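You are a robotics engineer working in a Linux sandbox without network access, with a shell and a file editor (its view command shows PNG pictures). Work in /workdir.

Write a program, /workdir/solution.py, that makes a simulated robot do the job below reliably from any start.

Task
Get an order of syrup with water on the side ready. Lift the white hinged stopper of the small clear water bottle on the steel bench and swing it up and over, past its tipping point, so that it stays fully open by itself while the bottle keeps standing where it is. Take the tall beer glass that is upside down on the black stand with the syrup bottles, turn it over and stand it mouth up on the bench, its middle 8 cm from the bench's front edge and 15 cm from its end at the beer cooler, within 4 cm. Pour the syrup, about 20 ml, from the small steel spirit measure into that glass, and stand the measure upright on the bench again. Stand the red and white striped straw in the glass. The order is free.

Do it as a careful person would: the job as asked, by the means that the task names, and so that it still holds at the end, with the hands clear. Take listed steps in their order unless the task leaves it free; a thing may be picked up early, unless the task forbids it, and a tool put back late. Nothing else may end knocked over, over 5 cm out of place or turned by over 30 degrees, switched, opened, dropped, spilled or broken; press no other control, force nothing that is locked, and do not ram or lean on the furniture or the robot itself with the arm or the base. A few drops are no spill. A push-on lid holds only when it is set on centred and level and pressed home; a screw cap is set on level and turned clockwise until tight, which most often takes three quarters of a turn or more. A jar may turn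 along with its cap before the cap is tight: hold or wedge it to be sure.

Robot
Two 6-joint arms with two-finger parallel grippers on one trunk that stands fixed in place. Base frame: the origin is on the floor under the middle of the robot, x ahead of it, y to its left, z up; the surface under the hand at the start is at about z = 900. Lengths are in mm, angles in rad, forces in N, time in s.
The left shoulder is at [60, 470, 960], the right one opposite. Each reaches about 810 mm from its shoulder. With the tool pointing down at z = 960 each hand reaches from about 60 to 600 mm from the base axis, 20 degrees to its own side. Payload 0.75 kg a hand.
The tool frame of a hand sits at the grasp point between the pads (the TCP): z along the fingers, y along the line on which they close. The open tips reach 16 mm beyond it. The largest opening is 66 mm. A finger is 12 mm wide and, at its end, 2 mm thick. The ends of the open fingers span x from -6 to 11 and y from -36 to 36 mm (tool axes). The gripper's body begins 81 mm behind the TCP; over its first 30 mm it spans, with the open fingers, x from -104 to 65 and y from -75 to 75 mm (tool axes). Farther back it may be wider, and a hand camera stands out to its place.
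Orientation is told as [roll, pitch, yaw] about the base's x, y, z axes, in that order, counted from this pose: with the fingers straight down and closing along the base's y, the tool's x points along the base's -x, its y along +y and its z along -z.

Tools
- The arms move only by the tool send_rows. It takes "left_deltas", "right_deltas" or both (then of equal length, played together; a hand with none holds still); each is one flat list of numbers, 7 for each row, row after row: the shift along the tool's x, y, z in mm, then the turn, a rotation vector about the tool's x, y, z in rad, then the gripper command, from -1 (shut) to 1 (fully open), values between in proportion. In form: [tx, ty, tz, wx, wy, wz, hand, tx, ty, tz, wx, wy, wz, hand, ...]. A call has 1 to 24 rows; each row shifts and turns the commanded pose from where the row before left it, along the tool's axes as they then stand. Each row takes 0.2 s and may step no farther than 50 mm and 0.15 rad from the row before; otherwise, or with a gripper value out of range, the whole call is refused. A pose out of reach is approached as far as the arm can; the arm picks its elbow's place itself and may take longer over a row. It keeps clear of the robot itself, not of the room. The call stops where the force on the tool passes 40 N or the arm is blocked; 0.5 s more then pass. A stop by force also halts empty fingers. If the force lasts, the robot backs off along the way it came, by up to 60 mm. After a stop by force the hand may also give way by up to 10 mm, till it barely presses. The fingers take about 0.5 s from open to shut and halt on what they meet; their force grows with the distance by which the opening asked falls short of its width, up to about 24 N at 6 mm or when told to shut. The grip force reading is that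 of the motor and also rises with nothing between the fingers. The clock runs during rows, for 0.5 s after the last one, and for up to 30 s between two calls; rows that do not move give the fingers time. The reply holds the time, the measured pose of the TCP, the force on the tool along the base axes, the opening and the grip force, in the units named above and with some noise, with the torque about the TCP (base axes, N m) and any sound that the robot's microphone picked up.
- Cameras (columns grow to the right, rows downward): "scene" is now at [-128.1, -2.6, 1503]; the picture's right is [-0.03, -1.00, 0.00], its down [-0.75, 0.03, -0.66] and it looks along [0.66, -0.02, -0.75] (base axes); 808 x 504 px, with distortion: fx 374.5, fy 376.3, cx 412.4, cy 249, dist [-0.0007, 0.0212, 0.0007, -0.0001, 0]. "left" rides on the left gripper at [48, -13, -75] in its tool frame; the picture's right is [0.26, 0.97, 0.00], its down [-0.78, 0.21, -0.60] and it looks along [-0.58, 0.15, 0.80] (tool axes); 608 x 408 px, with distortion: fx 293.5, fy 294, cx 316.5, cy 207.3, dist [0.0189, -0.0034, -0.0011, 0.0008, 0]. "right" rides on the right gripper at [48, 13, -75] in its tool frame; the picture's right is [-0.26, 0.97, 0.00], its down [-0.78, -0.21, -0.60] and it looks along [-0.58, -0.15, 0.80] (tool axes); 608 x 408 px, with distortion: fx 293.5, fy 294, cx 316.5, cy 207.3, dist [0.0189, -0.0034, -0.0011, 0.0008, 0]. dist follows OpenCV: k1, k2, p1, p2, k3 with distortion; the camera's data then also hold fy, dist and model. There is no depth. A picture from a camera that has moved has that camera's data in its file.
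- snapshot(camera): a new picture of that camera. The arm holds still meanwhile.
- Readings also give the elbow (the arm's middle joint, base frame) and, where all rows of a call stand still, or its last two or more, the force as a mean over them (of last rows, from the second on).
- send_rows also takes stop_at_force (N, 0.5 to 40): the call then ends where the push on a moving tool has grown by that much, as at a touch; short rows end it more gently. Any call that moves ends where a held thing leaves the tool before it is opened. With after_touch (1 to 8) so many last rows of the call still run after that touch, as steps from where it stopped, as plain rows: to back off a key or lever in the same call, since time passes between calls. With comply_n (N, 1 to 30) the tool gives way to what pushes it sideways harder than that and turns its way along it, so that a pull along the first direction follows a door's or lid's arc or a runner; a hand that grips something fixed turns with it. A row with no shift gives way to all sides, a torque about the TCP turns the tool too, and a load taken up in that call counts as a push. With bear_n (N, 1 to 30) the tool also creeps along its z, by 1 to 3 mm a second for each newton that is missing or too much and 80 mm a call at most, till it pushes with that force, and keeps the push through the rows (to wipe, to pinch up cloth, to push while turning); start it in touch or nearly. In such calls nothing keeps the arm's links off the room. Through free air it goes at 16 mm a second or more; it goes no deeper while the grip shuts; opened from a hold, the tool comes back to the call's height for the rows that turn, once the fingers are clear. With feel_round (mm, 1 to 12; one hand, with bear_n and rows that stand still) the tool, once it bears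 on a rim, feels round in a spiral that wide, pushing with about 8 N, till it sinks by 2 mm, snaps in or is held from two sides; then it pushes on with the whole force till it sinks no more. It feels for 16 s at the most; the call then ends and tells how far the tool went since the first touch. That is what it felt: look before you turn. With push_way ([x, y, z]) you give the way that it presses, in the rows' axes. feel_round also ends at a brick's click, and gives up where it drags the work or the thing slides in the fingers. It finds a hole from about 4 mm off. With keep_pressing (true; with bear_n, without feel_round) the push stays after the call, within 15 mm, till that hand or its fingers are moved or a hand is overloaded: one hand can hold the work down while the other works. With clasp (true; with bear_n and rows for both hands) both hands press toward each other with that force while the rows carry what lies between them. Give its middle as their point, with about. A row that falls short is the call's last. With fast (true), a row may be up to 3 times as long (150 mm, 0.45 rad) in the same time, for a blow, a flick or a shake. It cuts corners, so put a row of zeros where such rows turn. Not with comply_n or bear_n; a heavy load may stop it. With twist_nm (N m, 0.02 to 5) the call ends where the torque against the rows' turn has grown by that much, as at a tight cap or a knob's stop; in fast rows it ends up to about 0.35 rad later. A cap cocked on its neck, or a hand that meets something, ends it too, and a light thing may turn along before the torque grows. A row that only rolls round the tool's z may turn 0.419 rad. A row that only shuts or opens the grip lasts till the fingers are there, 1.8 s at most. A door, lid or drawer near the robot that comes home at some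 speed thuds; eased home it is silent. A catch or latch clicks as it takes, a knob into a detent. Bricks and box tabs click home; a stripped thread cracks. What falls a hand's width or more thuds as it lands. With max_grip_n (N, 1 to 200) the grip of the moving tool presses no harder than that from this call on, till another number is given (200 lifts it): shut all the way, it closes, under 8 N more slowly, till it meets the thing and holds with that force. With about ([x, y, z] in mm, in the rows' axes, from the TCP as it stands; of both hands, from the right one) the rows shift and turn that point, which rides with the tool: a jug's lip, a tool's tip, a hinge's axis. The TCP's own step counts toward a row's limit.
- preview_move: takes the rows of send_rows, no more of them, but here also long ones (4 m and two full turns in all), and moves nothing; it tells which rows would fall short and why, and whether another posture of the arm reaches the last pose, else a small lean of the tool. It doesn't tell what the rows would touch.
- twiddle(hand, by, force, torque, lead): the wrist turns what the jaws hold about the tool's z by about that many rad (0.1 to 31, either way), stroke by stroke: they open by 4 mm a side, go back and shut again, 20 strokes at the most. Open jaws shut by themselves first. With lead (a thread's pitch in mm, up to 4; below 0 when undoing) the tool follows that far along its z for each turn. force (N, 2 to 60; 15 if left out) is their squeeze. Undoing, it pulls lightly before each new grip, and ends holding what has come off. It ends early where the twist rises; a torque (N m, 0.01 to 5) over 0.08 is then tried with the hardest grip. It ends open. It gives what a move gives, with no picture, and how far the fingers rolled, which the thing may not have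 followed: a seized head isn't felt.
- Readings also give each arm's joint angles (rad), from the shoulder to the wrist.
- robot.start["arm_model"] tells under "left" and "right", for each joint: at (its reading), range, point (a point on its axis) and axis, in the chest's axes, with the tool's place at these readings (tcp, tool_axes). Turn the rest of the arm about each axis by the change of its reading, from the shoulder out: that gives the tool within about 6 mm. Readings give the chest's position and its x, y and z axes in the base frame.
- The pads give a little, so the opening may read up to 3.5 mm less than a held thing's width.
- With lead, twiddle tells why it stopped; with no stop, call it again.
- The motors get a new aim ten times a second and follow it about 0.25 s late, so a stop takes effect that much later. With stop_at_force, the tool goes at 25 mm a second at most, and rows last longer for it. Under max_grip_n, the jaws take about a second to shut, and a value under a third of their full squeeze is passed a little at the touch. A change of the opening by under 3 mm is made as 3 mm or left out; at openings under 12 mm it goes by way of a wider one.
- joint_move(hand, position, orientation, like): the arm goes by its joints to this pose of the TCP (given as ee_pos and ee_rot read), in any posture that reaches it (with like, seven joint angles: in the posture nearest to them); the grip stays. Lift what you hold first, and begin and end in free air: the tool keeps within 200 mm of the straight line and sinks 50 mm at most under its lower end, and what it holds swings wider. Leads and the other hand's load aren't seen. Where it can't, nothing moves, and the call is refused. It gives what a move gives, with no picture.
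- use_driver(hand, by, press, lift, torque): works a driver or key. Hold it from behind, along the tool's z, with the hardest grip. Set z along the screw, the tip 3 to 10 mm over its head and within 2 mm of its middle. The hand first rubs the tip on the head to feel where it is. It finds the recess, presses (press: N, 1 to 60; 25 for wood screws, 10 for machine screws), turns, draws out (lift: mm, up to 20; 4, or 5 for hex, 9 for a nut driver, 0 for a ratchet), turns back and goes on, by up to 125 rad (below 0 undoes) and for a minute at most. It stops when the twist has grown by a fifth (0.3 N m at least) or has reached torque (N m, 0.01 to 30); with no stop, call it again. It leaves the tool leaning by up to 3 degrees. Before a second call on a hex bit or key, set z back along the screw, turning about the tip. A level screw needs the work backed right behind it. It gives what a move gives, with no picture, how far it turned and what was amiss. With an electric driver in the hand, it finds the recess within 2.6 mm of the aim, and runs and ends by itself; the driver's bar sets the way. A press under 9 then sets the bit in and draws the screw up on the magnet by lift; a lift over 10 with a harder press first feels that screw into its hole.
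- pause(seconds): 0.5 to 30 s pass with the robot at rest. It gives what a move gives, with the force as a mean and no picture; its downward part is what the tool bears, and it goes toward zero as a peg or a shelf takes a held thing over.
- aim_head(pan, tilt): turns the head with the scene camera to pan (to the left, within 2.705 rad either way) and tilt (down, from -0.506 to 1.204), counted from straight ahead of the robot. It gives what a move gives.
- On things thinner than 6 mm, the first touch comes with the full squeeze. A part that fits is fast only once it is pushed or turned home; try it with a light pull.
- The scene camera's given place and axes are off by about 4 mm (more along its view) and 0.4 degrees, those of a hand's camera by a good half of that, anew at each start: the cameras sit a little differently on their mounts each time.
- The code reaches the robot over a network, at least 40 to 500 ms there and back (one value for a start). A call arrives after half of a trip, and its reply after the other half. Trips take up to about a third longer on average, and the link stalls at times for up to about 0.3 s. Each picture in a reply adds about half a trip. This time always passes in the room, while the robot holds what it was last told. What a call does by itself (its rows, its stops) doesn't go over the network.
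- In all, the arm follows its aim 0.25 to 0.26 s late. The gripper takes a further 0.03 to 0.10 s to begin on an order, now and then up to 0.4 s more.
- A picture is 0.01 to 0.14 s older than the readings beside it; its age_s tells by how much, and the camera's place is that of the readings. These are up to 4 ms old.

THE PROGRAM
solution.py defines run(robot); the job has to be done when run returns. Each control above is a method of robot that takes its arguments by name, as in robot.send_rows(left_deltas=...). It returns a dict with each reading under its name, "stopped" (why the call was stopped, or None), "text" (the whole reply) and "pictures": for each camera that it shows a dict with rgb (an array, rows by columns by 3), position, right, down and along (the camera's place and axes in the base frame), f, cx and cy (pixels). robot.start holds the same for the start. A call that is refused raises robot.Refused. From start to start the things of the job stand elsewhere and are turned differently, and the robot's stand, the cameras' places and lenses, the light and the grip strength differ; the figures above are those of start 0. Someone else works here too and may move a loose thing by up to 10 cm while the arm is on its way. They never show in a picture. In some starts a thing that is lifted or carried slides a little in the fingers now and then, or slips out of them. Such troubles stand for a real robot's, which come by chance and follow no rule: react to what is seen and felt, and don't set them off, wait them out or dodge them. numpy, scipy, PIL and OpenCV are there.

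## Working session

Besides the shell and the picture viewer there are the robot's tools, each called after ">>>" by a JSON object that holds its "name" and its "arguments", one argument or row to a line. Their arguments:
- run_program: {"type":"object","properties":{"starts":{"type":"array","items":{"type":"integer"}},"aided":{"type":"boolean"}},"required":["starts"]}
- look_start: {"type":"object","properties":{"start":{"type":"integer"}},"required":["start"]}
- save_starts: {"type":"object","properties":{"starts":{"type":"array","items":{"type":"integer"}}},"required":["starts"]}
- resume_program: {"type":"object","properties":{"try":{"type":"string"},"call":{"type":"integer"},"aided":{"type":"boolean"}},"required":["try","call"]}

Start 0 reads:
time_s: 0.0
left_ee_pos: [300.5, 469.9, 1157.5]
left_ee_rot: [0.002, 0.009, 0.002]
left_force: [-0.5, -0.3, 0.7]
left_torque: [-0.02, 0.02, -0.01]
left_finger_gap: 65.9
left_grasp_force: 0.0
left_joint angles: [0.002, -0.335, 0.0, 1.587, -0.002, 1.901, 0.002]
left_elbow: [17.0, 470.0, 1263.0]
right_ee_pos: [300.3, -470.0, 1158.7]
right_ee_rot: [0.002, 0.006, -0.003]
right_force: [0.2, -0.9, 1.4]
right_torque: [-0.01, -0.02, -0.01]
right_finger_gap: 65.9
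right_grasp_force: 0.0
right_joint angles: [-0.002, -0.337, 0.0, 1.583, 0.002, 1.901, 0.002]
right_elbow: [17.0, -470.1, 1262.8]
chest position: [0.1, 0.0, 960.0]
chest axes: [[1.0, 0.0, 0.0], [0.0, 1.0, 0.0], [0.0, 0.0, 1.0]]
head pan, tilt: [-0.033, 0.85]
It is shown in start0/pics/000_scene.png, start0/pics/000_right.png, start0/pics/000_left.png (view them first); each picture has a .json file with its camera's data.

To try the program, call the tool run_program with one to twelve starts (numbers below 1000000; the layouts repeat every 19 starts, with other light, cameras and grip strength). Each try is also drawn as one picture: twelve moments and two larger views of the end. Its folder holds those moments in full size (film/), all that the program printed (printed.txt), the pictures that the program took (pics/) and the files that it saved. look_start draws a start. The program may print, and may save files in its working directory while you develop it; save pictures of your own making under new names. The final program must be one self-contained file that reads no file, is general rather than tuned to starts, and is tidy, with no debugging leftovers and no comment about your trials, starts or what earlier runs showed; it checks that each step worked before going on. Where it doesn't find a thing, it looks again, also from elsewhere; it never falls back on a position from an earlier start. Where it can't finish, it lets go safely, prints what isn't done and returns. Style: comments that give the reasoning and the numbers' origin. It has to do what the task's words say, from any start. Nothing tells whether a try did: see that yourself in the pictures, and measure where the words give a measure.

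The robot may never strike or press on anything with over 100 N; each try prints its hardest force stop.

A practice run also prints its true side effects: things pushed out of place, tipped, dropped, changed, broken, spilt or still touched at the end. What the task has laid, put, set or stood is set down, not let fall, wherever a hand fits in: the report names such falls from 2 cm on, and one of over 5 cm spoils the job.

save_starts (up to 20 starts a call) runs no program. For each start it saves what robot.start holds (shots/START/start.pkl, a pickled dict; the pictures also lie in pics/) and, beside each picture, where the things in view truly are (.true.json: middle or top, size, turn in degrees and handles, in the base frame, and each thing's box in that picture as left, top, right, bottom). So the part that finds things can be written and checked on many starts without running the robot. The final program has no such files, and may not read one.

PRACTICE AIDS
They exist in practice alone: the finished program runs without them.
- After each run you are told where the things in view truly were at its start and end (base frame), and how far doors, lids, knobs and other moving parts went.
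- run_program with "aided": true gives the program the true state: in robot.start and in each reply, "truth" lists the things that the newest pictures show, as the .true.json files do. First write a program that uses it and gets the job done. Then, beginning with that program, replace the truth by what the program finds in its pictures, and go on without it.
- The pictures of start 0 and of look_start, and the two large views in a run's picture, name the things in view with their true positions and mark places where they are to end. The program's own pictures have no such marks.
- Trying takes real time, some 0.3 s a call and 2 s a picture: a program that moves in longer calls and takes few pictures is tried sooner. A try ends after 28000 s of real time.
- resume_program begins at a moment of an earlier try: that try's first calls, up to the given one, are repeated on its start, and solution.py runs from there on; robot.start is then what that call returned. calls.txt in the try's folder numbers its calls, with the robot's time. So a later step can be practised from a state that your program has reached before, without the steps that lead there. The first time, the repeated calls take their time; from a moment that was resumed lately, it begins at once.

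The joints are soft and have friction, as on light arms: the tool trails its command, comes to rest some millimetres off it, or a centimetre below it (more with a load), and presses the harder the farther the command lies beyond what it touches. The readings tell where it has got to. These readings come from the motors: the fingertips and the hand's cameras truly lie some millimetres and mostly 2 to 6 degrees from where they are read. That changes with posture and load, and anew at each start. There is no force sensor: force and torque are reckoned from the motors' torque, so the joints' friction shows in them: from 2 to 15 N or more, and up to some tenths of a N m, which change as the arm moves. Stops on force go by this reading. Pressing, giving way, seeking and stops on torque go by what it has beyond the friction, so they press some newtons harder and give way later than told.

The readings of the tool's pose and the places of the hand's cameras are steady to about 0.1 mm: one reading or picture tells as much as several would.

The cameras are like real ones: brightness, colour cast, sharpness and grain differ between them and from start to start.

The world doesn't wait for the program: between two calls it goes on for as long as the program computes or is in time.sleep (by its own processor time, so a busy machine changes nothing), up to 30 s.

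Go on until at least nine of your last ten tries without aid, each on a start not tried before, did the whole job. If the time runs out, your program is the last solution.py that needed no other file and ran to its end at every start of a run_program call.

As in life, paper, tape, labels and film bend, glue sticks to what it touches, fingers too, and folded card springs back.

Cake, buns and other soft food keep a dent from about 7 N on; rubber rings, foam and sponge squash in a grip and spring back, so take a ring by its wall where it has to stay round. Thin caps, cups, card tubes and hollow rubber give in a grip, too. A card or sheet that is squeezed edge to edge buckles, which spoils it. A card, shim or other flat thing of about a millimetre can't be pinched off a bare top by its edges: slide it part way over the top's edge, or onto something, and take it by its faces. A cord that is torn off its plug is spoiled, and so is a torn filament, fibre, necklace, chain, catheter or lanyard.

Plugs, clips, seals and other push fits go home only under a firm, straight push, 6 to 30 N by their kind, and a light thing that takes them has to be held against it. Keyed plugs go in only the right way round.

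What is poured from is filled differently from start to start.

```bash
cd /workdir; ls -laR . | head -50; cat start0/pics/*.json; nproc; free -g; python3 -V; python3 -c "import cv2, scipy, numpy; print(cv2.__version__, scipy.__version__, numpy.__version__)"; pip list 2>/dev/null
```

```text
.:
total 16
drwxr-xr-x  4 agent agent 4096 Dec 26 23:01 .
drwxr-xr-x 22 root  root  4096 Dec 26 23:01 ..
drwxr-xr-x  2 agent agent 4096 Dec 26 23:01 pics
drwxr-xr-x  3 agent agent 4096 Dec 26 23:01 start0

./pics:
total 8
drwxr-xr-x 2 agent agent 4096 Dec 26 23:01 .
drwxr-xr-x 4 agent agent 4096 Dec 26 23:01 ..

./start0:
total 12
drwxr-xr-x 3 agent agent 4096 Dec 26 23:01 .
drwxr-xr-x 4 agent agent 4096 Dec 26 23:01 ..
drwxr-xr-x 2 agent agent 4096 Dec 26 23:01 pics

./start0/pics:
total 1304
drwxr-xr-x 2 agent agent   4096 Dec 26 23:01 .
drwxr-xr-x 3 agent agent   4096 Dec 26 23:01 ..
-rw-r--r-- 1 agent agent    273 Jan  1  1970 000_left.json
-rw-r--r-- 1 agent agent 380021 Jan  1  1970 000_left.png
-rw-r--r-- 1 agent agent    277 Jan  1  1970 000_right.json
-rw-r--r-- 1 agent agent 321352 Jan  1  1970 000_right.png
-rw-r--r-- 1 agent agent    273 Jan  1  1970 000_scene.json
-rw-r--r-- 1 agent agent 607396 Jan  1  1970 000_scene.png
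{"position": [253.7, 457.1, 1232.3], "right": [-0.2581, 0.9662, 0.004], "down": [0.7802, 0.206, 0.5907], "along": [0.5698, 0.1555, -0.8069], "f": 293.5, "cx": 316.5, "cy": 207.3, "fy": 294.0, "dist": [0.0189, -0.0034, -0.0011, 0.0008, 0], "model": "radial", "age_s": 0.116}{"position": [252.6, -457.6, 1234.6], "right": [0.2594, 0.9658, 0.0011], "down": [0.7778, -0.2095, 0.5924], "along": [0.5724, -0.1527, -0.8056], "f": 293.5, "cx": 316.5, "cy": 207.3, "fy": 294.0, "dist": [0.0189, -0.0034, -0.0011, 0.0008, 0], "model": "radial", "age_s": 0.113}{"position": [-128.1, -2.6, 1503.0], "right": [-0.0337, -0.9994, 0.0], "down": [-0.7505, 0.0253, -0.6603], "along": [0.66, -0.0223, -0.751], "f": 374.5, "cx": 412.4, "cy": 249.0, "fy": 376.3, "dist": [-0.0007, 0.0212, 0.0007, -0.0001, 0], "model": "radial", "age_s": 0.095}2
               total        used        free      shared  buff/cache   available
Mem:               3           0           3           0           0           3
Swap:              0           0           0
Python 3.13.15
4.12.0 1.16.1 2.3.5
```

View /workdir/start0/pics/000_scene.png

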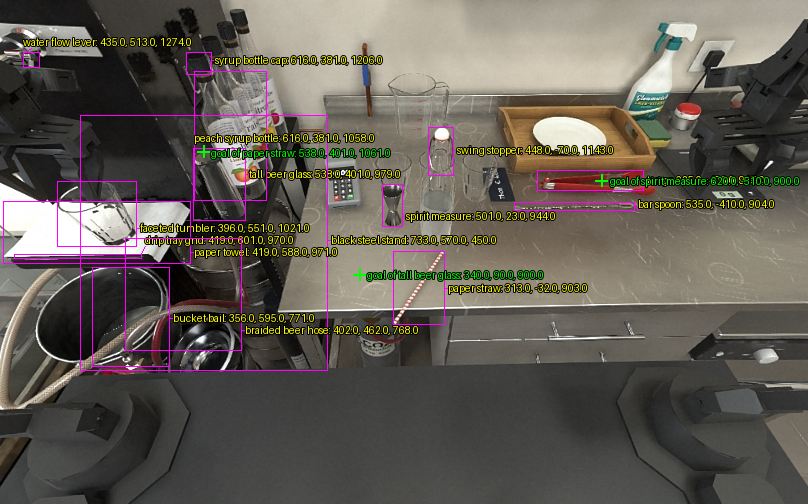

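View /workdir/start0/pics/000_left.png

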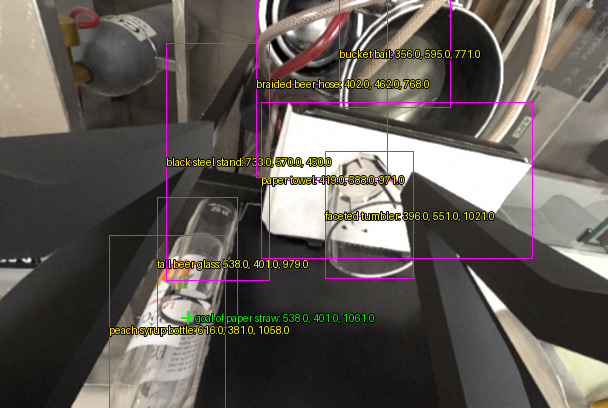

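View /workdir/start0/pics/000_right.png

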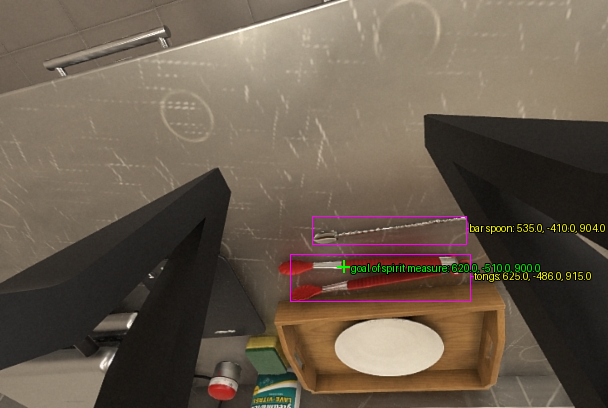

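>>> {"name": "save_starts", "arguments": {
  "starts": [0,1,2,3,4,5,6,7,8,9,10,11,12,13,14,15,16,17,18]
}}

```text
shots/0: start.pkl, pics/000_scene.true.json, pics/000_right.true.json, pics/000_left.true.json
shots/1: start.pkl, pics/000_scene.true.json, pics/000_right.true.json, pics/000_left.true.json
shots/2: start.pkl, pics/000_scene.true.json, pics/000_right.true.json, pics/000_left.true.json
shots/3: start.pkl, pics/000_scene.true.json, pics/000_right.true.json, pics/000_left.true.json
shots/4: start.pkl, pics/000_scene.true.json, pics/000_right.true.json, pics/000_left.true.json
shots/5: start.pkl, pics/000_scene.true.json, pics/000_right.true.json, pics/000_left.true.json
shots/6: start.pkl, pics/000_scene.true.json, pics/000_right.true.json, pics/000_left.true.json
shots/7: start.pkl, pics/000_scene.true.json, pics/000_right.true.json, pics/000_left.true.json
shots/8: start.pkl, pics/000_scene.true.json, pics/000_right.true.json, pics/000_left.true.json
shots/9: start.pkl, pics/000_scene.true.json, pics/000_right.true.json, pics/000_left.true.json
shots/10: start.pkl, pics/000_scene.true.json, pics/000_right.true.json, pics/000_left.true.json
shots/11: start.pkl, pics/000_scene.true.json, pics/000_right.true.json, pics/000_left.true.json
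shots/12: start.pkl, pics/000_scene.true.json, pics/000_right.true.json, pics/000_left.true.json
shots/13: start.pkl, pics/000_scene.true.json, pics/000_right.true.json, pics/000_left.true.json
shots/14: start.pkl, pics/000_scene.true.json, pics/000_right.true.json, pics/000_left.true.json
shots/15: start.pkl, pics/000_scene.true.json, pics/000_right.true.json, pics/000_left.true.json
shots/16: start.pkl, pics/000_scene.true.json, pics/000_right.true.json, pics/000_left.true.json
shots/17: start.pkl, pics/000_scene.true.json, pics/000_right.true.json, pics/000_left.true.json
shots/18: start.pkl, pics/000_scene.true.json, pics/000_right.true.json, pics/000_left.true.json
```

>>> {"name": "look_start", "arguments": {
  "start": 1
}}

```text
time_s: 0.0
left_ee_pos: [300.3, 470.5, 1157.8]
left_ee_rot: [0.0, 0.005, 0.0]
left_force: [-0.1, -0.5, 0.1]
left_torque: [0.0, 0.05, 0.02]
left_finger_gap: 66.1
left_grasp_force: 0.1
left_joint angles: [-0.003, -0.337, 0.0, 1.587, 0.002, 1.899, -0.003]
left_elbow: [16.9, 469.9, 1263.1]
right_ee_pos: [300.6, -469.5, 1158.2]
right_ee_rot: [0.002, 0.007, 0.004]
right_force: [0.0, 0.0, 0.0]
right_torque: [0.0, 0.0, -0.01]
right_finger_gap: 66.1
right_grasp_force: 0.0
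right_joint angles: [0.0, -0.335, 0.0, 1.585, 0.002, 1.901, -0.003]
right_elbow: [17.0, -470.0, 1262.9]
chest position: [-0.1, 0.1, 959.8]
chest axes: [[1.0, 0.0, 0.0], [0.0, 1.0, 0.0], [0.0, 0.0, 1.0]]
head pan, tilt: [-0.094, 0.641]
pictures: runs/002_start1/pics/000_scene.png, runs/002_start1/pics/000_right.png, runs/002_start1/pics/000_left.png
```

```bash
cd /workdir; ls -R shots/0 runs; python3 -c "
import pickle,json
s=pickle.load(open('shots/0/start.pkl','rb'))
for k,v in s.items():
    if k!='pictures': print(k, ':', v)
for k,v in s['pictures'].items():
    print(k,{a:(b if a!='rgb' else b.shape) for a,b in v.items()})
"; cat shots/0/pics/000_scene.true.json
```

```text
runs:
002_start1

runs/002_start1:
pics

runs/002_start1/pics:
000_left.json
000_left.png
000_right.json
000_right.png
000_scene.json
000_scene.png

shots/0:
pics
start.pkl

shots/0/pics:
000_left.json
000_left.png
000_left.true.json
000_right.json
000_right.png
000_right.true.json
000_scene.json
000_scene.png
000_scene.true.json
stopped : None
text : time_s: 0.0
left_ee_pos: [300.5, 469.9, 1157.5]
left_ee_rot: [0.002, 0.009, 0.002]
left_force: [-0.5, -0.3, 0.7]
left_torque: [-0.02, 0.02, -0.01]
left_finger_gap: 65.9
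left_grasp_force: 0.0
left_joint angles: [0.002, -0.335, 0.0, 1.587, -0.002, 1.901, 0.002]
left_elbow: [17.0, 470.0, 1263.0]
right_ee_pos: [300.3, -470.0, 1158.7]
right_ee_rot: [0.002, 0.006, -0.003]
right_force: [0.2, -0.9, 1.4]
right_torque: [-0.01, -0.02, -0.01]
right_finger_gap: 65.9
right_grasp_force: 0.0
right_joint angles: [-0.002, -0.337, 0.0, 1.583, 0.002, 1.901, 0.002]
right_elbow: [17.0, -470.1, 1262.8]
chest position: [0.1, 0.0, 960.0]
chest axes: [[1.0, 0.0, 0.0], [0.0, 1.0, 0.0], [0.0, 0.0, 1.0]]
head pan, tilt: [-0.033, 0.85]
time_s : 0.0
left_ee_pos : [300.5, 469.9, 1157.5]
left_ee_rot : [0.002, 0.009, 0.002]
left_force : [-0.5, -0.3, 0.7]
left_torque : [-0.02, 0.02, -0.01]
left_finger_gap : 65.9
left_grasp_force : 0.0
left_joint angles : [0.002, -0.335, 0.0, 1.587, -0.002, 1.901, 0.002]
left_elbow : [17.0, 470.0, 1263.0]
right_ee_pos : [300.3, -470.0, 1158.7]
right_ee_rot : [0.002, 0.006, -0.003]
right_force : [0.2, -0.9, 1.4]
right_torque : [-0.01, -0.02, -0.01]
right_finger_gap : 65.9
right_grasp_force : 0.0
right_joint angles : [-0.002, -0.337, 0.0, 1.583, 0.002, 1.901, 0.002]
right_elbow : [17.0, -470.1, 1262.8]
chest position : [0.1, 0.0, 960.0]
chest axes : [[1.0, 0.0, 0.0], [0.0, 1.0, 0.0], [0.0, 0.0, 1.0]]
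head pan, tilt : [-0.033, 0.85]
arm_model : {'left': {'at': [0.00192, -0.33563, 0.0, 1.58616, -0.00157, 1.90014, 0.00262], 'range': [[-3.05433, 3.05433], [-1.81514, 1.22173], [0.0, 0.0], [0.03491, 3.10669], [-3.05433, 3.05433], [-1.8326, 2.19911], [-3.05433, 3.05433]], 'point': [[60.0, 470.0, -48.0], [60.0, 470.0, 0.0], [60.0, 470.0, 0.0], [17.4, 470.1, 302.9], [207.3, 469.7, 365.8], [302.2, 469.5, 397.3], [301.2, 469.7, 292.6]], 'axis': [[0.0, 0.0, -1.0], [0.0019, 1.0, 0.0], [0.0, 0.0, 0.0], [0.0019, 1.0, 0.0], [-0.9492, 0.0018, -0.3148], [0.0014, 1.0, 0.0015], [0.0091, -0.0015, 1.0]], 'slides': [False, False, False, False, False, False, False], 'tcp': [300.4, 469.8, 197.6], 'tool_axes': [[-1.0, -0.002, 0.0083], [-0.002, 1.0, 0.0015], [-0.0083, 0.0015, -1.0]]}, 'right': {'at': [-0.00157, -0.33685, 0.0, 1.58301, 0.00209, 1.90119, 0.00175], 'range': [[-3.05433, 3.05433], [-1.81514, 1.22173], [0.0, 0.0], [0.03491, 3.10669], [-3.05433, 3.05433], [-1.8326, 2.19911], [-3.05433, 3.05433]], 'point': [[60.0, -470.0, -48.1], [60.0, -470.0, 0.0], [60.0, -470.0, 0.0], [17.0, -469.9, 302.8], [206.6, -470.2, 366.6], [301.4, -470.4, 398.5], [300.8, -470.2, 293.8]], 'axis': [[0.0, 0.0, 1.0], [0.0016, 1.0, 0.0], [0.0, 0.0, 0.0], [0.0016, 1.0, 0.0], [0.9478, -0.0015, 0.3189], [0.0009, 1.0, 0.002], [-0.0059, 0.002, -1.0]], 'slides': [False, False, False, False, False, False, False], 'tcp': [300.3, -470.0, 198.8], 'tool_axes': [[-1.0, 0.0035, 0.0051], [0.0035, 1.0, 0.002], [-0.0051, 0.002, -1.0]]}}
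scene {'position': array([-128.1,   -2.6, 1503. ]), 'right': array([-0.0337, -0.9994,  0.    ]), 'down': array([-0.7505,  0.0253, -0.6603]), 'along': array([ 0.66  , -0.0223, -0.751 ]), 'f': 374.5, 'cx': 412.4, 'cy': 249.0, 'fy': 376.3, 'dist': array([-0.0007,  0.0212,  0.0007, -0.0001,  0.    ]), 'model': 'radial', 'age_s': 0.095, 'rgb': (504, 808, 3)}
right {'position': array([ 252.6, -457.6, 1234.6]), 'right': array([0.2594, 0.9658, 0.0011]), 'down': array([ 0.7778, -0.2095,  0.5924]), 'along': array([ 0.5724, -0.1527, -0.8056]), 'f': 293.5, 'cx': 316.5, 'cy': 207.3, 'fy': 294.0, 'dist': array([ 0.0189, -0.0034, -0.0011,  0.0008,  0.    ]), 'model': 'radial', 'age_s': 0.113, 'rgb': (408, 608, 3)}
left {'position': array([ 253.7,  457.1, 1232.3]), 'right': array([-0.2581,  0.9662,  0.004 ]), 'down': array([0.7802, 0.206 , 0.5907]), 'along': array([ 0.5698,  0.1555, -0.8069]), 'f': 293.5, 'cx': 316.5, 'cy': 207.3, 'fy': 294.0, 'dist': array([ 0.0189, -0.0034, -0.0011,  0.0008,  0.    ]), 'model': 'radial', 'age_s': 0.116, 'rgb': (408, 608, 3)}
{"time_s": 0.0, "things": [{"name": "swing stopper", "centre": [448.0, -70.0, 1143.0], "handles": [[450.0, -70.0, 1156.0]], "moves": "turns", "axis": [0.0, -1.0, 0.0], "pivot": [450.0, -70.0, 1109.0], "now": 0.0, "shut_open": [0.0, 125.0], "box": [428, 127, 453, 175]}, {"name": "tall beer glass", "centre": [538.0, 401.0, 979.0], "size": [59.0, 59.0, 158.0], "yaw": 75.0, "tilt": 180, "foot_top_z": [900.0, 1058.0], "box": [193, 148, 245, 220]}, {"name": "steel work bench", "top": [620.0, -510.0, 900.0], "size": [1460.0, 680.0], "yaw": -90.0}, {"name": "spirit measure", "centre": [501.0, 23.0, 944.0], "size": [44.0, 42.0, 88.0], "yaw": -48.0, "tilt": 0, "foot_top_z": [900.0, 988.0], "box": [382, 184, 402, 226]}, {"name": "paper straw",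 "centre": [313.0, -32.0, 903.0], "size": [197.0, 6.0, 6.0], "yaw": -31.0, "tilt": 0, "foot_top_z": [900.0, 906.0], "box": [393, 251, 444, 324]}, {"name": "black steel stand", "centre": [733.0, 570.0, 450.0], "size": [480.0, 493.0, 900.0], "yaw": -90.0, "tilt": 0, "foot_top_z": [0.0, 900.0], "box": [80, 115, 327, 370]}, {"name": "water flow lever", "centre": [435.0, 513.0, 1274.0], "handles": [[425.0, 512.0, 1265.0]], "moves": "turns", "axis": [0.0, 1.0, 0.0], "pivot": [442.0, 519.0, 1279.0], "now": 80.0, "shut_open": [0.0, 90.0], "box": [23, 52, 39, 67]}, {"name": "faceted tumbler", "centre": [396.0, 551.0, 1021.0], "size": [83.0, 83.0, 98.0], "yaw": -80.0, "tilt": 0, "foot_top_z": [972.0, 1071.0], "box": [57, 181, 136, 246]}, {"name": "paper towel", "centre": [419.0, 588.0, 971.0], "corners": [[492.0, 462.0, 950.0], [492.0, 725.0, 974.0], [346.0, 725.0, 973.0], [346.0, 469.0, 947.0]], "top_z": 975.0, "own_corners": [[346.0, 725.0, 973.0], [346.0, 469.0, 947.0], [492.0, 462.0, 950.0], [492.0, 725.0, 974.0]], "lies_open": 0.96, "box": [3, 201, 190, 263]}, {"name": "drip tray grid", "centre": [419.0, 601.0, 970.0], "size": [228.0, 142.0, 4.0], "yaw": -90.0, "tilt": 0, "foot_top_z": [968.0, 972.0], "box": [14, 254, 141, 258]}, {"name": "syrup bottle cap", "centre": [616.0, 381.0, 1206.0], "size": [34.0, 33.0, 27.0], "yaw": -48.0, "tilt": 0, "foot_top_z": [1193.0, 1220.0], "box": [186, 52, 211, 74]}, {"name": "bar spoon", "centre": [535.0, -410.0, 904.0], "size": [290.0, 24.0, 7.0], "yaw": -90.0, "tilt": 0, "foot_top_z": [900.0, 907.0], "handles": [[535.0, -367.0, 903.0]], "box": [514, 202, 634, 210]}, {"name": "peach syrup bottle", "centre": [616.0, 381.0, 1058.0], "size": [77.0, 77.0, 316.0], "yaw": -48.0, "tilt": 0, "foot_top_z": [900.0, 1216.0], "box": [194, 71, 266, 200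]}, {"name": "braided beer hose", "centre": [402.0, 462.0, 768.0], "corners": [[538.0, 451.0, 864.0], [250.0, 562.0, 797.0], [266.0, 511.0, 854.0], [538.0, 451.0, 844.0]], "top_z": 866.0, "box": [125, 238, 241, 350]}, {"name": "tongs", "centre": [625.0, -486.0, 915.0], "size": [269.0, 45.0, 30.0], "yaw": -90.0, "tilt": 0, "foot_top_z": [900.0, 930.0], "handles": [[610.0, -454.0, 915.0]], "box": [537, 170, 643, 190]}, {"name": "bucket bail", "centre": [356.0, 595.0, 771.0], "handles": [[360.0, 550.0, 762.0]], "moves": "turns", "axis": [-0.98, -0.06, -0.17], "pivot": [349.0, 668.0, 785.0], "now": -0.0, "shut_open": [0.0, 170.0], "box": [92, 267, 169, 366]}]}
```

View /workdir/runs/002_start1/pics/000_scene.png

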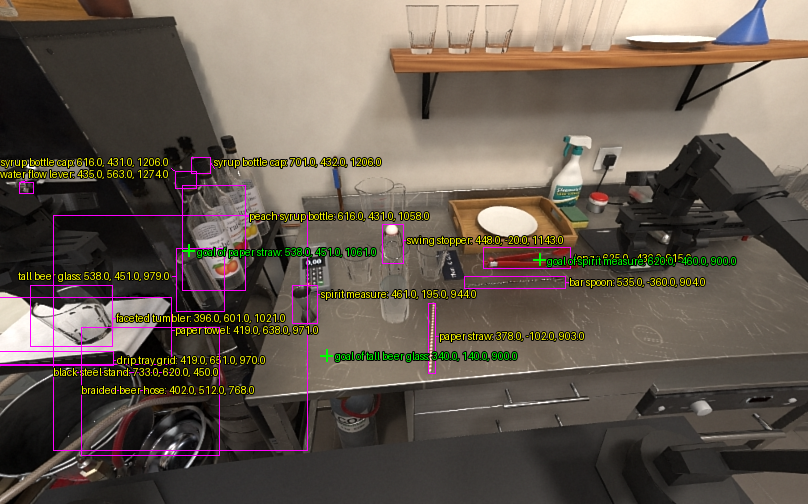

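```bash
cd /workdir; cat > tab.py <<'E'
import pickle,json,sys
for i in range(19):
    s=pickle.load(open(f'shots/{i}/start.pkl','rb'))
    T={}
    for c in ('scene','left','right'):
        for t in json.load(open(f'shots/{i}/pics/000_{c}.true.json'))['things']:
            T.setdefault(t['name'],t)
    def g(n,k): return T[n][k] if n in T else None
    print(i,'bench',g('steel work bench','top'),g('steel work bench','yaw'),'stop',g('swing stopper','pivot'),g('swing stopper','axis'),g('swing stopper','handles'),'glass',g('tall beer glass','centre'),'meas',g('spirit measure','centre'),'straw',g('paper straw','centre'),g('paper straw','yaw'),'head',s['head pan, tilt'], s['pictures']['scene']['position'], s['pictures']['scene']['f'])
    print('    ',sorted(T), s['left_ee_pos'],s['right_ee_pos'])
E
python3 tab.py
```

```text
0 bench [620.0, -510.0, 900.0] -90.0 stop [450.0, -70.0, 1109.0] [0.0, -1.0, 0.0] [[450.0, -70.0, 1156.0]] glass [538.0, 401.0, 979.0] meas [501.0, 23.0, 944.0] straw [313.0, -32.0, 903.0] -31.0 head [-0.033, 0.85] [-128.1   -2.6 1503. ] 374.5
     ['bar spoon', 'black steel stand', 'braided beer hose', 'bucket bail', 'drip tray grid', 'faceted tumbler', 'paper straw', 'paper towel', 'peach syrup bottle', 'spirit measure', 'steel work bench', 'swing stopper', 'syrup bottle cap', 'tall beer glass', 'tongs', 'water flow lever'] [300.5, 469.9, 1157.5] [300.3, -470.0, 1158.7]
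1 bench [620.0, -460.0, 900.0] -90.0 stop [450.0, -20.0, 1109.0] [0.0, -1.0, 0.0] [[450.0, -20.0, 1156.0]] glass [538.0, 451.0, 979.0] meas [461.0, 195.0, 944.0] straw [378.0, -102.0, 903.0] 169.0 head [-0.094, 0.641] [-119.3   -8.3 1520.5] 330.3
     ['bar spoon', 'black steel stand', 'braided beer hose', 'drip tray grid', 'faceted tumbler', 'paper straw', 'paper towel', 'peach syrup bottle', 'spirit measure', 'steel work bench', 'swing stopper', 'syrup bottle cap', 'tall beer glass', 'tongs', 'water flow lever'] [300.3, 470.5, 1157.8] [300.6, -469.5, 1158.2]
2 bench [620.0, -410.0, 900.0] -90.0 stop [450.0, 30.0, 1109.0] [0.0, -1.0, 0.0] [[450.0, 30.0, 1156.0]] glass [538.0, 501.0, 979.0] meas [441.0, 231.0, 944.0] straw [279.0, -98.0, 903.0] 102.0 head [-0.033, 0.665] [-119.9   -2.9 1518.3] 335.8
     ['bar spoon', 'black steel stand', 'card reader cancel key', 'card reader seven key', 'card reader zero key', 'drip tray grid', 'faceted tumbler', 'paper straw', 'paper towel', 'peach syrup bottle', 'spirit measure', 'steel work bench', 'swing stopper', 'syrup bottle cap', 'tall beer glass'] [300.2, 470.3, 1158.0] [300.7, -470.4, 1158.5]
3 bench [670.0, -410.0, 900.0] -90.0 stop [500.0, 30.0, 1109.0] [0.0, -1.0, 0.0] [[500.0, 30.0, 1156.0]] glass [588.0, 501.0, 979.0] meas [535.0, 261.0, 944.0] straw [431.0, -44.0, 903.0] -7.0 head [-0.038, 0.789] [-125.1   -3.2 1507.9] 349.5
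     ['bar spoon', 'black steel stand', 'braided beer hose', 'card reader cancel key', 'card reader seven key', 'drip tray grid', 'faceted tumbler', 'paper straw', 'paper towel', 'peach syrup bottle', 'spirit measure', 'steel work bench', 'swing stopper', 'syrup bottle cap', 'tall beer glass', 'water flow lever'] [300.2, 470.2, 1158.3] [300.6, -469.6, 1157.9]
4 bench [620.0, -460.0, 900.0] -90.0 stop [450.0, -20.0, 1109.0] [0.0, -1.0, 0.0] [[450.0, -20.0, 1156.0]] glass [538.0, 451.0, 979.0] meas [435.0, 143.0, 944.0] straw [323.0, -140.0, 903.0] 12.0 head [0.002, 0.71] [-1.2150e+02  2.0000e-01  1.5144e+03] 376.7
     ['bar spoon', 'black steel stand', 'braided beer hose', 'drip tray grid', 'faceted tumbler', 'paper straw', 'paper towel', 'peach syrup bottle', 'spirit measure', 'steel work bench', 'strawberry syrup bottle', 'swing stopper', 'syrup bottle cap', 'tall beer glass', 'tongs'] [300.4, 469.6, 1158.0] [300.3, -470.6, 1158.4]
5 bench [620.0, -460.0, 900.0] -90.0 stop [450.0, -20.0, 1109.0] [0.0, -1.0, 0.0] [[450.0, -20.0, 1156.0]] glass [538.0, 451.0, 979.0] meas [338.0, 64.0, 944.0] straw [322.0, -163.0, 903.0] -11.0 head [0.119, 0.717] [-122.5   10.2 1513.9] 423.8
     ['bar spoon', 'black steel stand', 'braided beer hose', 'chilled water tap handle', 'drip tray grid', 'faceted tumbler', 'paper straw', 'paper towel', 'peach syrup bottle', 'spirit measure', 'steel work bench', 'swing stopper', 'syrup bottle cap', 'tall beer glass', 'water flow lever'] [300.6, 470.4, 1157.9] [300.7, -470.4, 1158.0]
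6 bench [620.0, -460.0, 900.0] -90.0 stop [450.0, -20.0, 1109.0] [0.0, -1.0, 0.0] [[450.0, -20.0, 1156.0]] glass [538.0, 451.0, 979.0] meas [486.0, 144.0, 944.0] straw [325.0, 38.0, 903.0] 8.0 head [0.112, 0.791] [-125.5    9.1 1507.8] 308.8
     ['bar spoon', 'beer tap handle', 'black steel stand', 'chilled water tap handle', 'drip tray grid', 'faceted tumbler', 'paper straw', 'paper towel', 'peach syrup bottle', 'spirit measure', 'steel work bench', 'swing stopper', 'syrup bottle cap', 'tall beer glass', 'water flow lever'] [300.7, 469.9, 1158.5] [300.9, -470.0, 1158.2]
7 bench [620.0, -410.0, 900.0] -90.0 stop [450.0, 30.0, 1109.0] [0.0, -1.0, 0.0] [[450.0, 30.0, 1156.0]] glass [538.0, 501.0, 979.0] meas [363.0, 100.0, 944.0] straw [419.0, -93.0, 903.0] -167.0 head [-0.014, 0.915] [-1.316e+02 -1.100e+00  1.498e+03] 314.4
     ['bar spoon', 'black steel stand', 'braided beer hose', 'card reader cancel key', 'card reader seven key', 'card reader zero key', 'faceted tumbler', 'paper straw', 'paper towel', 'peach syrup bottle', 'spirit measure', 'steel work bench', 'swing stopper', 'syrup bottle cap', 'tall beer glass'] [300.8, 469.6, 1158.7] [300.3, -470.5, 1158.6]
8 bench [670.0, -460.0, 900.0] -90.0 stop [500.0, -20.0, 1109.0] [0.0, -1.0, 0.0] [[500.0, -20.0, 1156.0]] glass [588.0, 451.0, 979.0] meas [502.0, 73.0, 944.0] straw [354.0, -115.0, 903.0] -133.0 head [0.089, 0.705] [-121.7    7.6 1514.9] 349.1
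     ['bar spoon', 'beer tap handle', 'black steel stand', 'braided beer hose', 'chilled water tap handle', 'drip tray grid', 'faceted tumbler', 'paper straw', 'paper towel', 'peach syrup bottle', 'spirit measure', 'steel work bench', 'swing stopper', 'syrup bottle cap', 'tall beer glass', 'water flow lever'] [300.4, 470.3, 1157.9] [300.3, -470.4, 1158.3]
9 bench [670.0, -460.0, 900.0] -90.0 stop [500.0, -20.0, 1109.0] [0.0, -1.0, 0.0] [[500.0, -20.0, 1156.0]] glass [588.0, 451.0, 979.0] meas [463.0, 65.0, 944.0] straw [369.0, -175.0, 903.0] -141.0 head [0.129, 0.691] [-121.5   11.1 1516.1] 349.4
     ['bar spoon', 'beer tap handle', 'black steel stand', 'braided beer hose', 'chilled water tap handle', 'drip tray grid', 'faceted tumbler', 'paper straw', 'paper towel', 'peach syrup bottle', 'spirit measure', 'steel work bench', 'swing stopper', 'syrup bottle cap', 'tall beer glass', 'water flow lever'] [300.3, 469.9, 1157.9] [300.5, -470.6, 1157.9]
10 bench [620.0, -460.0, 900.0] -90.0 stop [450.0, -20.0, 1109.0] [0.0, -1.0, 0.0] [[450.0, -20.0, 1156.0]] glass [538.0, 451.0, 979.0] meas [436.0, 194.0, 944.0] straw [285.0, -140.0, 903.0] 96.0 head [-0.079, 0.785] [-125.1   -6.5 1508.1] 303.4
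     ['bar spoon', 'black steel stand', 'braided beer hose', 'drip tray grid', 'faceted tumbler', 'paper straw', 'paper towel', 'peach syrup bottle', 'spirit measure', 'steel work bench', 'strawberry syrup bottle', 'swing stopper', 'syrup bottle cap', 'tall beer glass', 'tongs'] [300.6, 469.6, 1157.9] [300.4, -469.6, 1158.4]
11 bench [720.0, -460.0, 900.0] -90.0 stop [550.0, -20.0, 1109.0] [0.0, -1.0, 0.0] [[550.0, -20.0, 1156.0]] glass [638.0, 451.0, 979.0] meas [557.0, 175.0, 944.0] straw [499.0, -156.0, 903.0] -39.0 head [-0.021, 0.616] [-118.1   -1.9 1522.8] 305.1
     ['bar spoon', 'beer tap handle', 'black steel stand', 'braided beer hose', 'chilled water tap handle', 'drip tray grid', 'faceted tumbler', 'paper straw', 'paper towel', 'peach syrup bottle', 'spirit measure', 'steel work bench', 'swing stopper', 'syrup bottle cap', 'tall beer glass', 'water flow lever'] [300.4, 470.6, 1158.1] [300.7, -469.8, 1158.3]
12 bench [670.0, -460.0, 900.0] -90.0 stop [500.0, -20.0, 1109.0] [0.0, -1.0, 0.0] [[500.0, -20.0, 1156.0]] glass [588.0, 451.0, 979.0] meas [466.0, 191.0, 944.0] straw [371.0, -46.0, 903.0] 152.0 head [0.058, 0.695] [-121.     5.  1515.8] 354.9
     ['bar spoon', 'beer tap handle', 'black steel stand', 'braided beer hose', 'chilled water tap handle', 'drip tray grid', 'faceted tumbler', 'paper straw', 'paper towel', 'peach syrup bottle', 'spirit measure', 'steel work bench', 'swing stopper', 'syrup bottle cap', 'tall beer glass', 'water flow lever'] [300.6, 470.5, 1158.6] [300.8, -469.9, 1158.7]
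13 bench [720.0, -460.0, 900.0] -90.0 stop [550.0, -20.0, 1109.0] [0.0, -1.0, 0.0] [[550.0, -20.0, 1156.0]] glass [638.0, 451.0, 979.0] meas [568.0, 199.0, 944.0] straw [444.0, -39.0, 903.0] -123.0 head [-0.093, 0.77] [-124.4   -7.6 1509.5] 373.2
     ['bar spoon', 'black steel stand', 'braided beer hose', 'drip tray grid', 'faceted tumbler', 'paper straw', 'paper towel', 'peach syrup bottle', 'spirit measure', 'steel work bench', 'swing stopper', 'syrup bottle cap', 'tall beer glass', 'water flow lever'] [300.3, 470.1, 1158.0] [300.4, -470.0, 1158.7]
14 bench [620.0, -510.0, 900.0] -90.0 stop [450.0, -70.0, 1109.0] [0.0, -1.0, 0.0] [[450.0, -70.0, 1156.0]] glass [538.0, 401.0, 979.0] meas [466.0, 134.0, 944.0] straw [317.0, -212.0, 903.0] -164.0 head [-0.019, 0.672] [-120.    -1.6 1517.8] 372.7
     ['bar spoon', 'black steel stand', 'braided beer hose', 'chilled water tap handle', 'drip tray grid', 'faceted tumbler', 'paper straw', 'paper towel', 'peach syrup bottle', 'spirit measure', 'steel work bench', 'swing stopper', 'syrup bottle cap', 'tall beer glass', 'tongs', 'water flow lever'] [300.6, 469.9, 1157.8] [300.0, -469.7, 1158.7]
15 bench [620.0, -460.0, 900.0] -90.0 stop [450.0, -20.0, 1109.0] [0.0, -1.0, 0.0] [[450.0, -20.0, 1156.0]] glass [538.0, 451.0, 979.0] meas [460.0, 72.0, 944.0] straw [297.0, -19.0, 903.0] 76.0 head [0.161, 0.777] [-125.5   13.2 1508.8] 312.1
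     ['bar spoon', 'beer tap handle', 'black steel stand', 'braided beer hose', 'chilled water tap handle', 'drip tray grid', 'faceted tumbler', 'paper straw', 'paper towel', 'peach syrup bottle', 'spirit measure', 'steel work bench', 'swing stopper', 'syrup bottle cap', 'tall beer glass'] [300.2, 469.5, 1157.9] [300.9, -470.0, 1158.3]
16 bench [620.0, -460.0, 900.0] -90.0 stop [450.0, -20.0, 1109.0] [0.0, -1.0, 0.0] [[450.0, -20.0, 1156.0]] glass [538.0, 451.0, 979.0] meas [487.0, 111.0, 944.0] straw [297.0, -108.0, 903.0] -90.0 head [-0.058, 0.885] [-130.    -4.4 1500.2] 347.7
     ['bar spoon', 'black steel stand', 'braided beer hose', 'drip tray grid', 'faceted tumbler', 'paper straw', 'paper towel', 'peach syrup bottle', 'spirit measure', 'steel work bench', 'strawberry syrup bottle', 'swing stopper', 'syrup bottle cap', 'tall beer glass', 'tongs'] [300.2, 470.0, 1157.8] [300.3, -469.8, 1158.1]
17 bench [620.0, -460.0, 900.0] -90.0 stop [450.0, -20.0, 1109.0] [0.0, -1.0, 0.0] [[450.0, -20.0, 1156.0]] glass [538.0, 451.0, 979.0] meas [429.0, 73.0, 944.0] straw [335.0, -141.0, 903.0] -7.0 head [0.063, 0.873] [-129.4    4.9 1501.2] 390.1
     ['bar spoon', 'black steel stand', 'braided beer hose', 'drip tray grid', 'faceted tumbler', 'paper straw', 'paper towel', 'peach syrup bottle', 'spirit measure', 'steel work bench', 'strawberry syrup bottle', 'swing stopper', 'syrup bottle cap', 'tall beer glass', 'tongs'] [300.2, 470.4, 1158.1] [300.6, -470.3, 1158.5]
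18 bench [720.0, -460.0, 900.0] -90.0 stop [550.0, -20.0, 1109.0] [0.0, -1.0, 0.0] [[550.0, -20.0, 1156.0]] glass [638.0, 451.0, 979.0] meas [592.0, 154.0, 944.0] straw [420.0, -104.0, 903.0] 174.0 head [0.061, 0.639] [-119.     5.4 1520.6] 404.0
     ['bar spoon', 'beer flow lever', 'beer tap handle', 'black steel stand', 'chilled water tap handle', 'drip tray grid', 'faceted tumbler', 'paper straw', 'paper towel', 'peach syrup bottle', 'spirit measure', 'steel work bench', 'swing stopper', 'syrup bottle cap', 'tall beer glass', 'water flow lever'] [300.5, 470.2, 1158.0] [300.6, -469.7, 1158.5]
```

```bash
cd /workdir; python3 -c "
from PIL import Image
im=Image.open('shots/0/pics/000_scene.png'); print(im.size)
im.crop((150,20,550,340)).resize((1600,1280),Image.LANCZOS).save('pics/a.png')
"
```

```text
(808, 504)
```

View /workdir/pics/a.png

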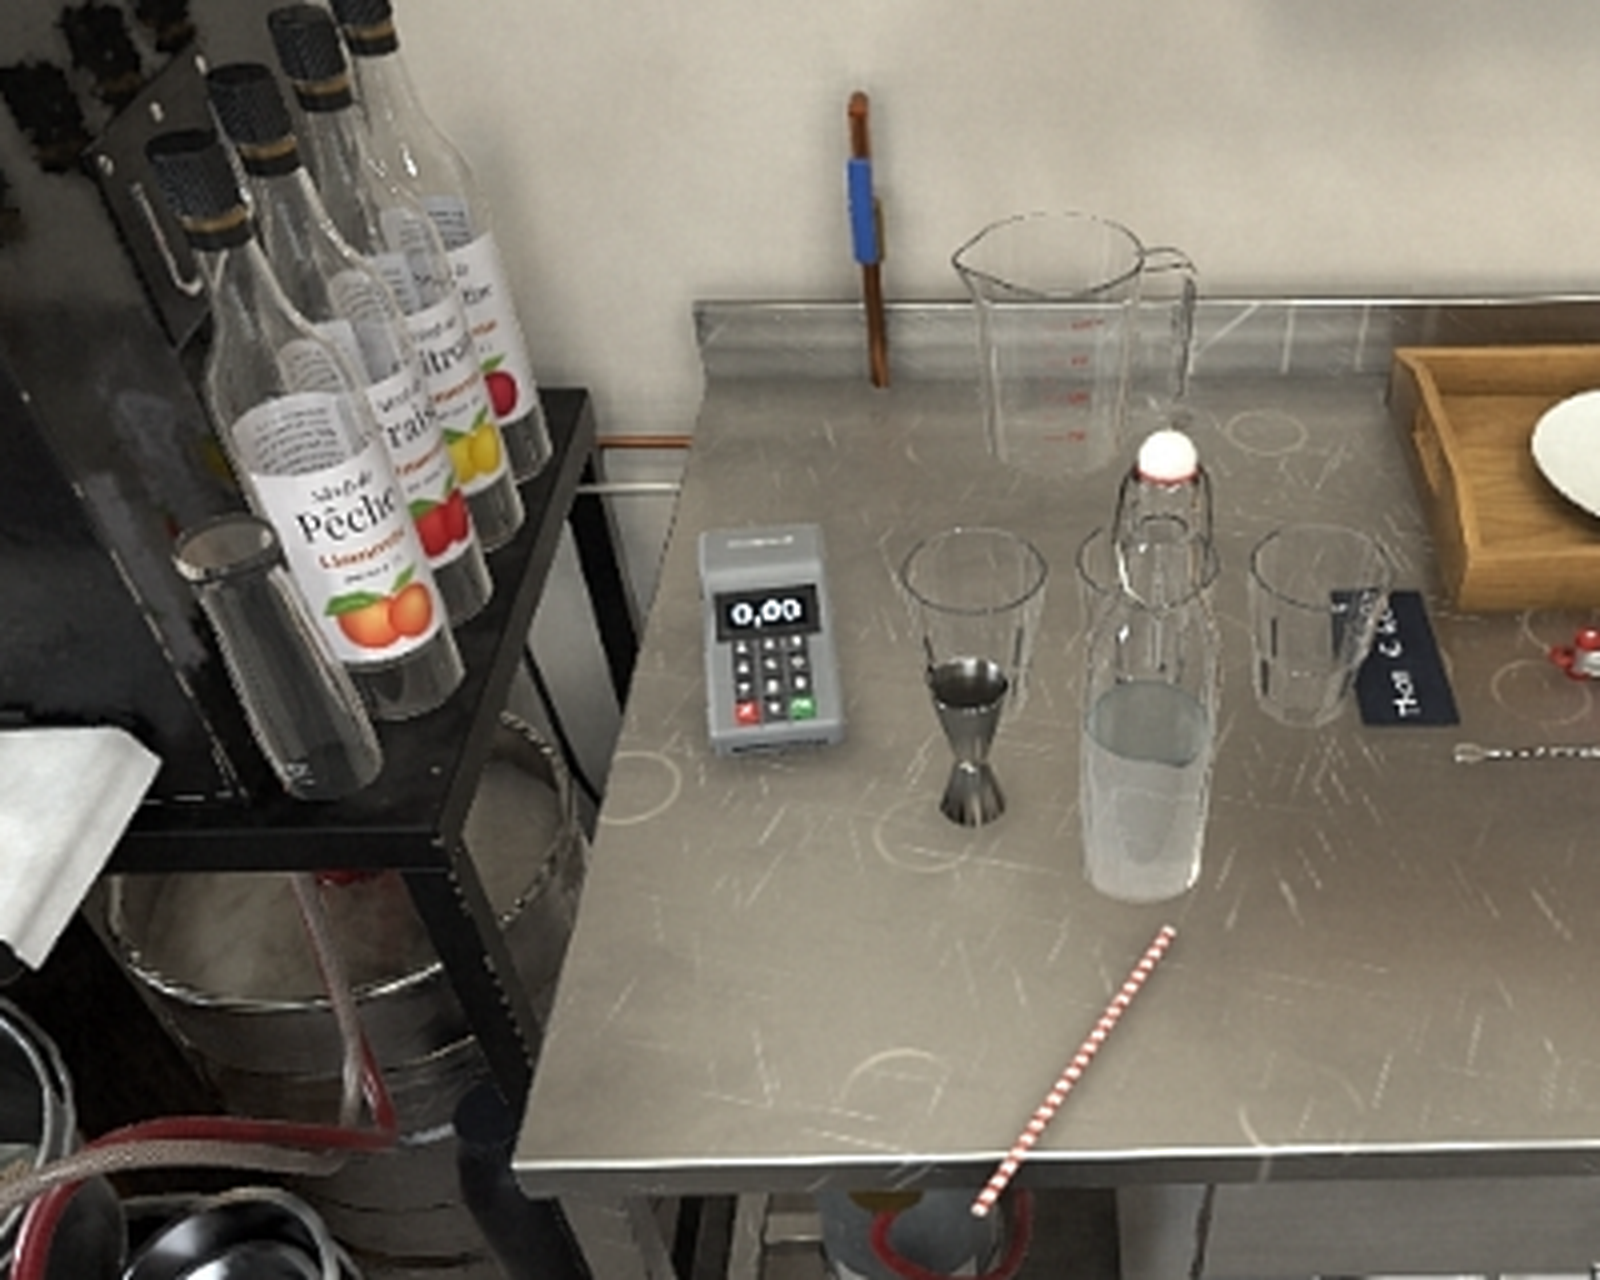

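```bash
cd /workdir; python3 -c "
from PIL import Image
for k,ids in enumerate([range(1,7),range(7,13),range(13,19)]):
    W=Image.new('RGB',(808*2,504*3))
    for n,i in enumerate(ids):
        W.paste(Image.open(f'shots/{i}/pics/000_scene.png'),((n%2)*808,(n//2)*504))
    W.save(f'pics/m{k}.png')
"
```

```text
(no output)
```

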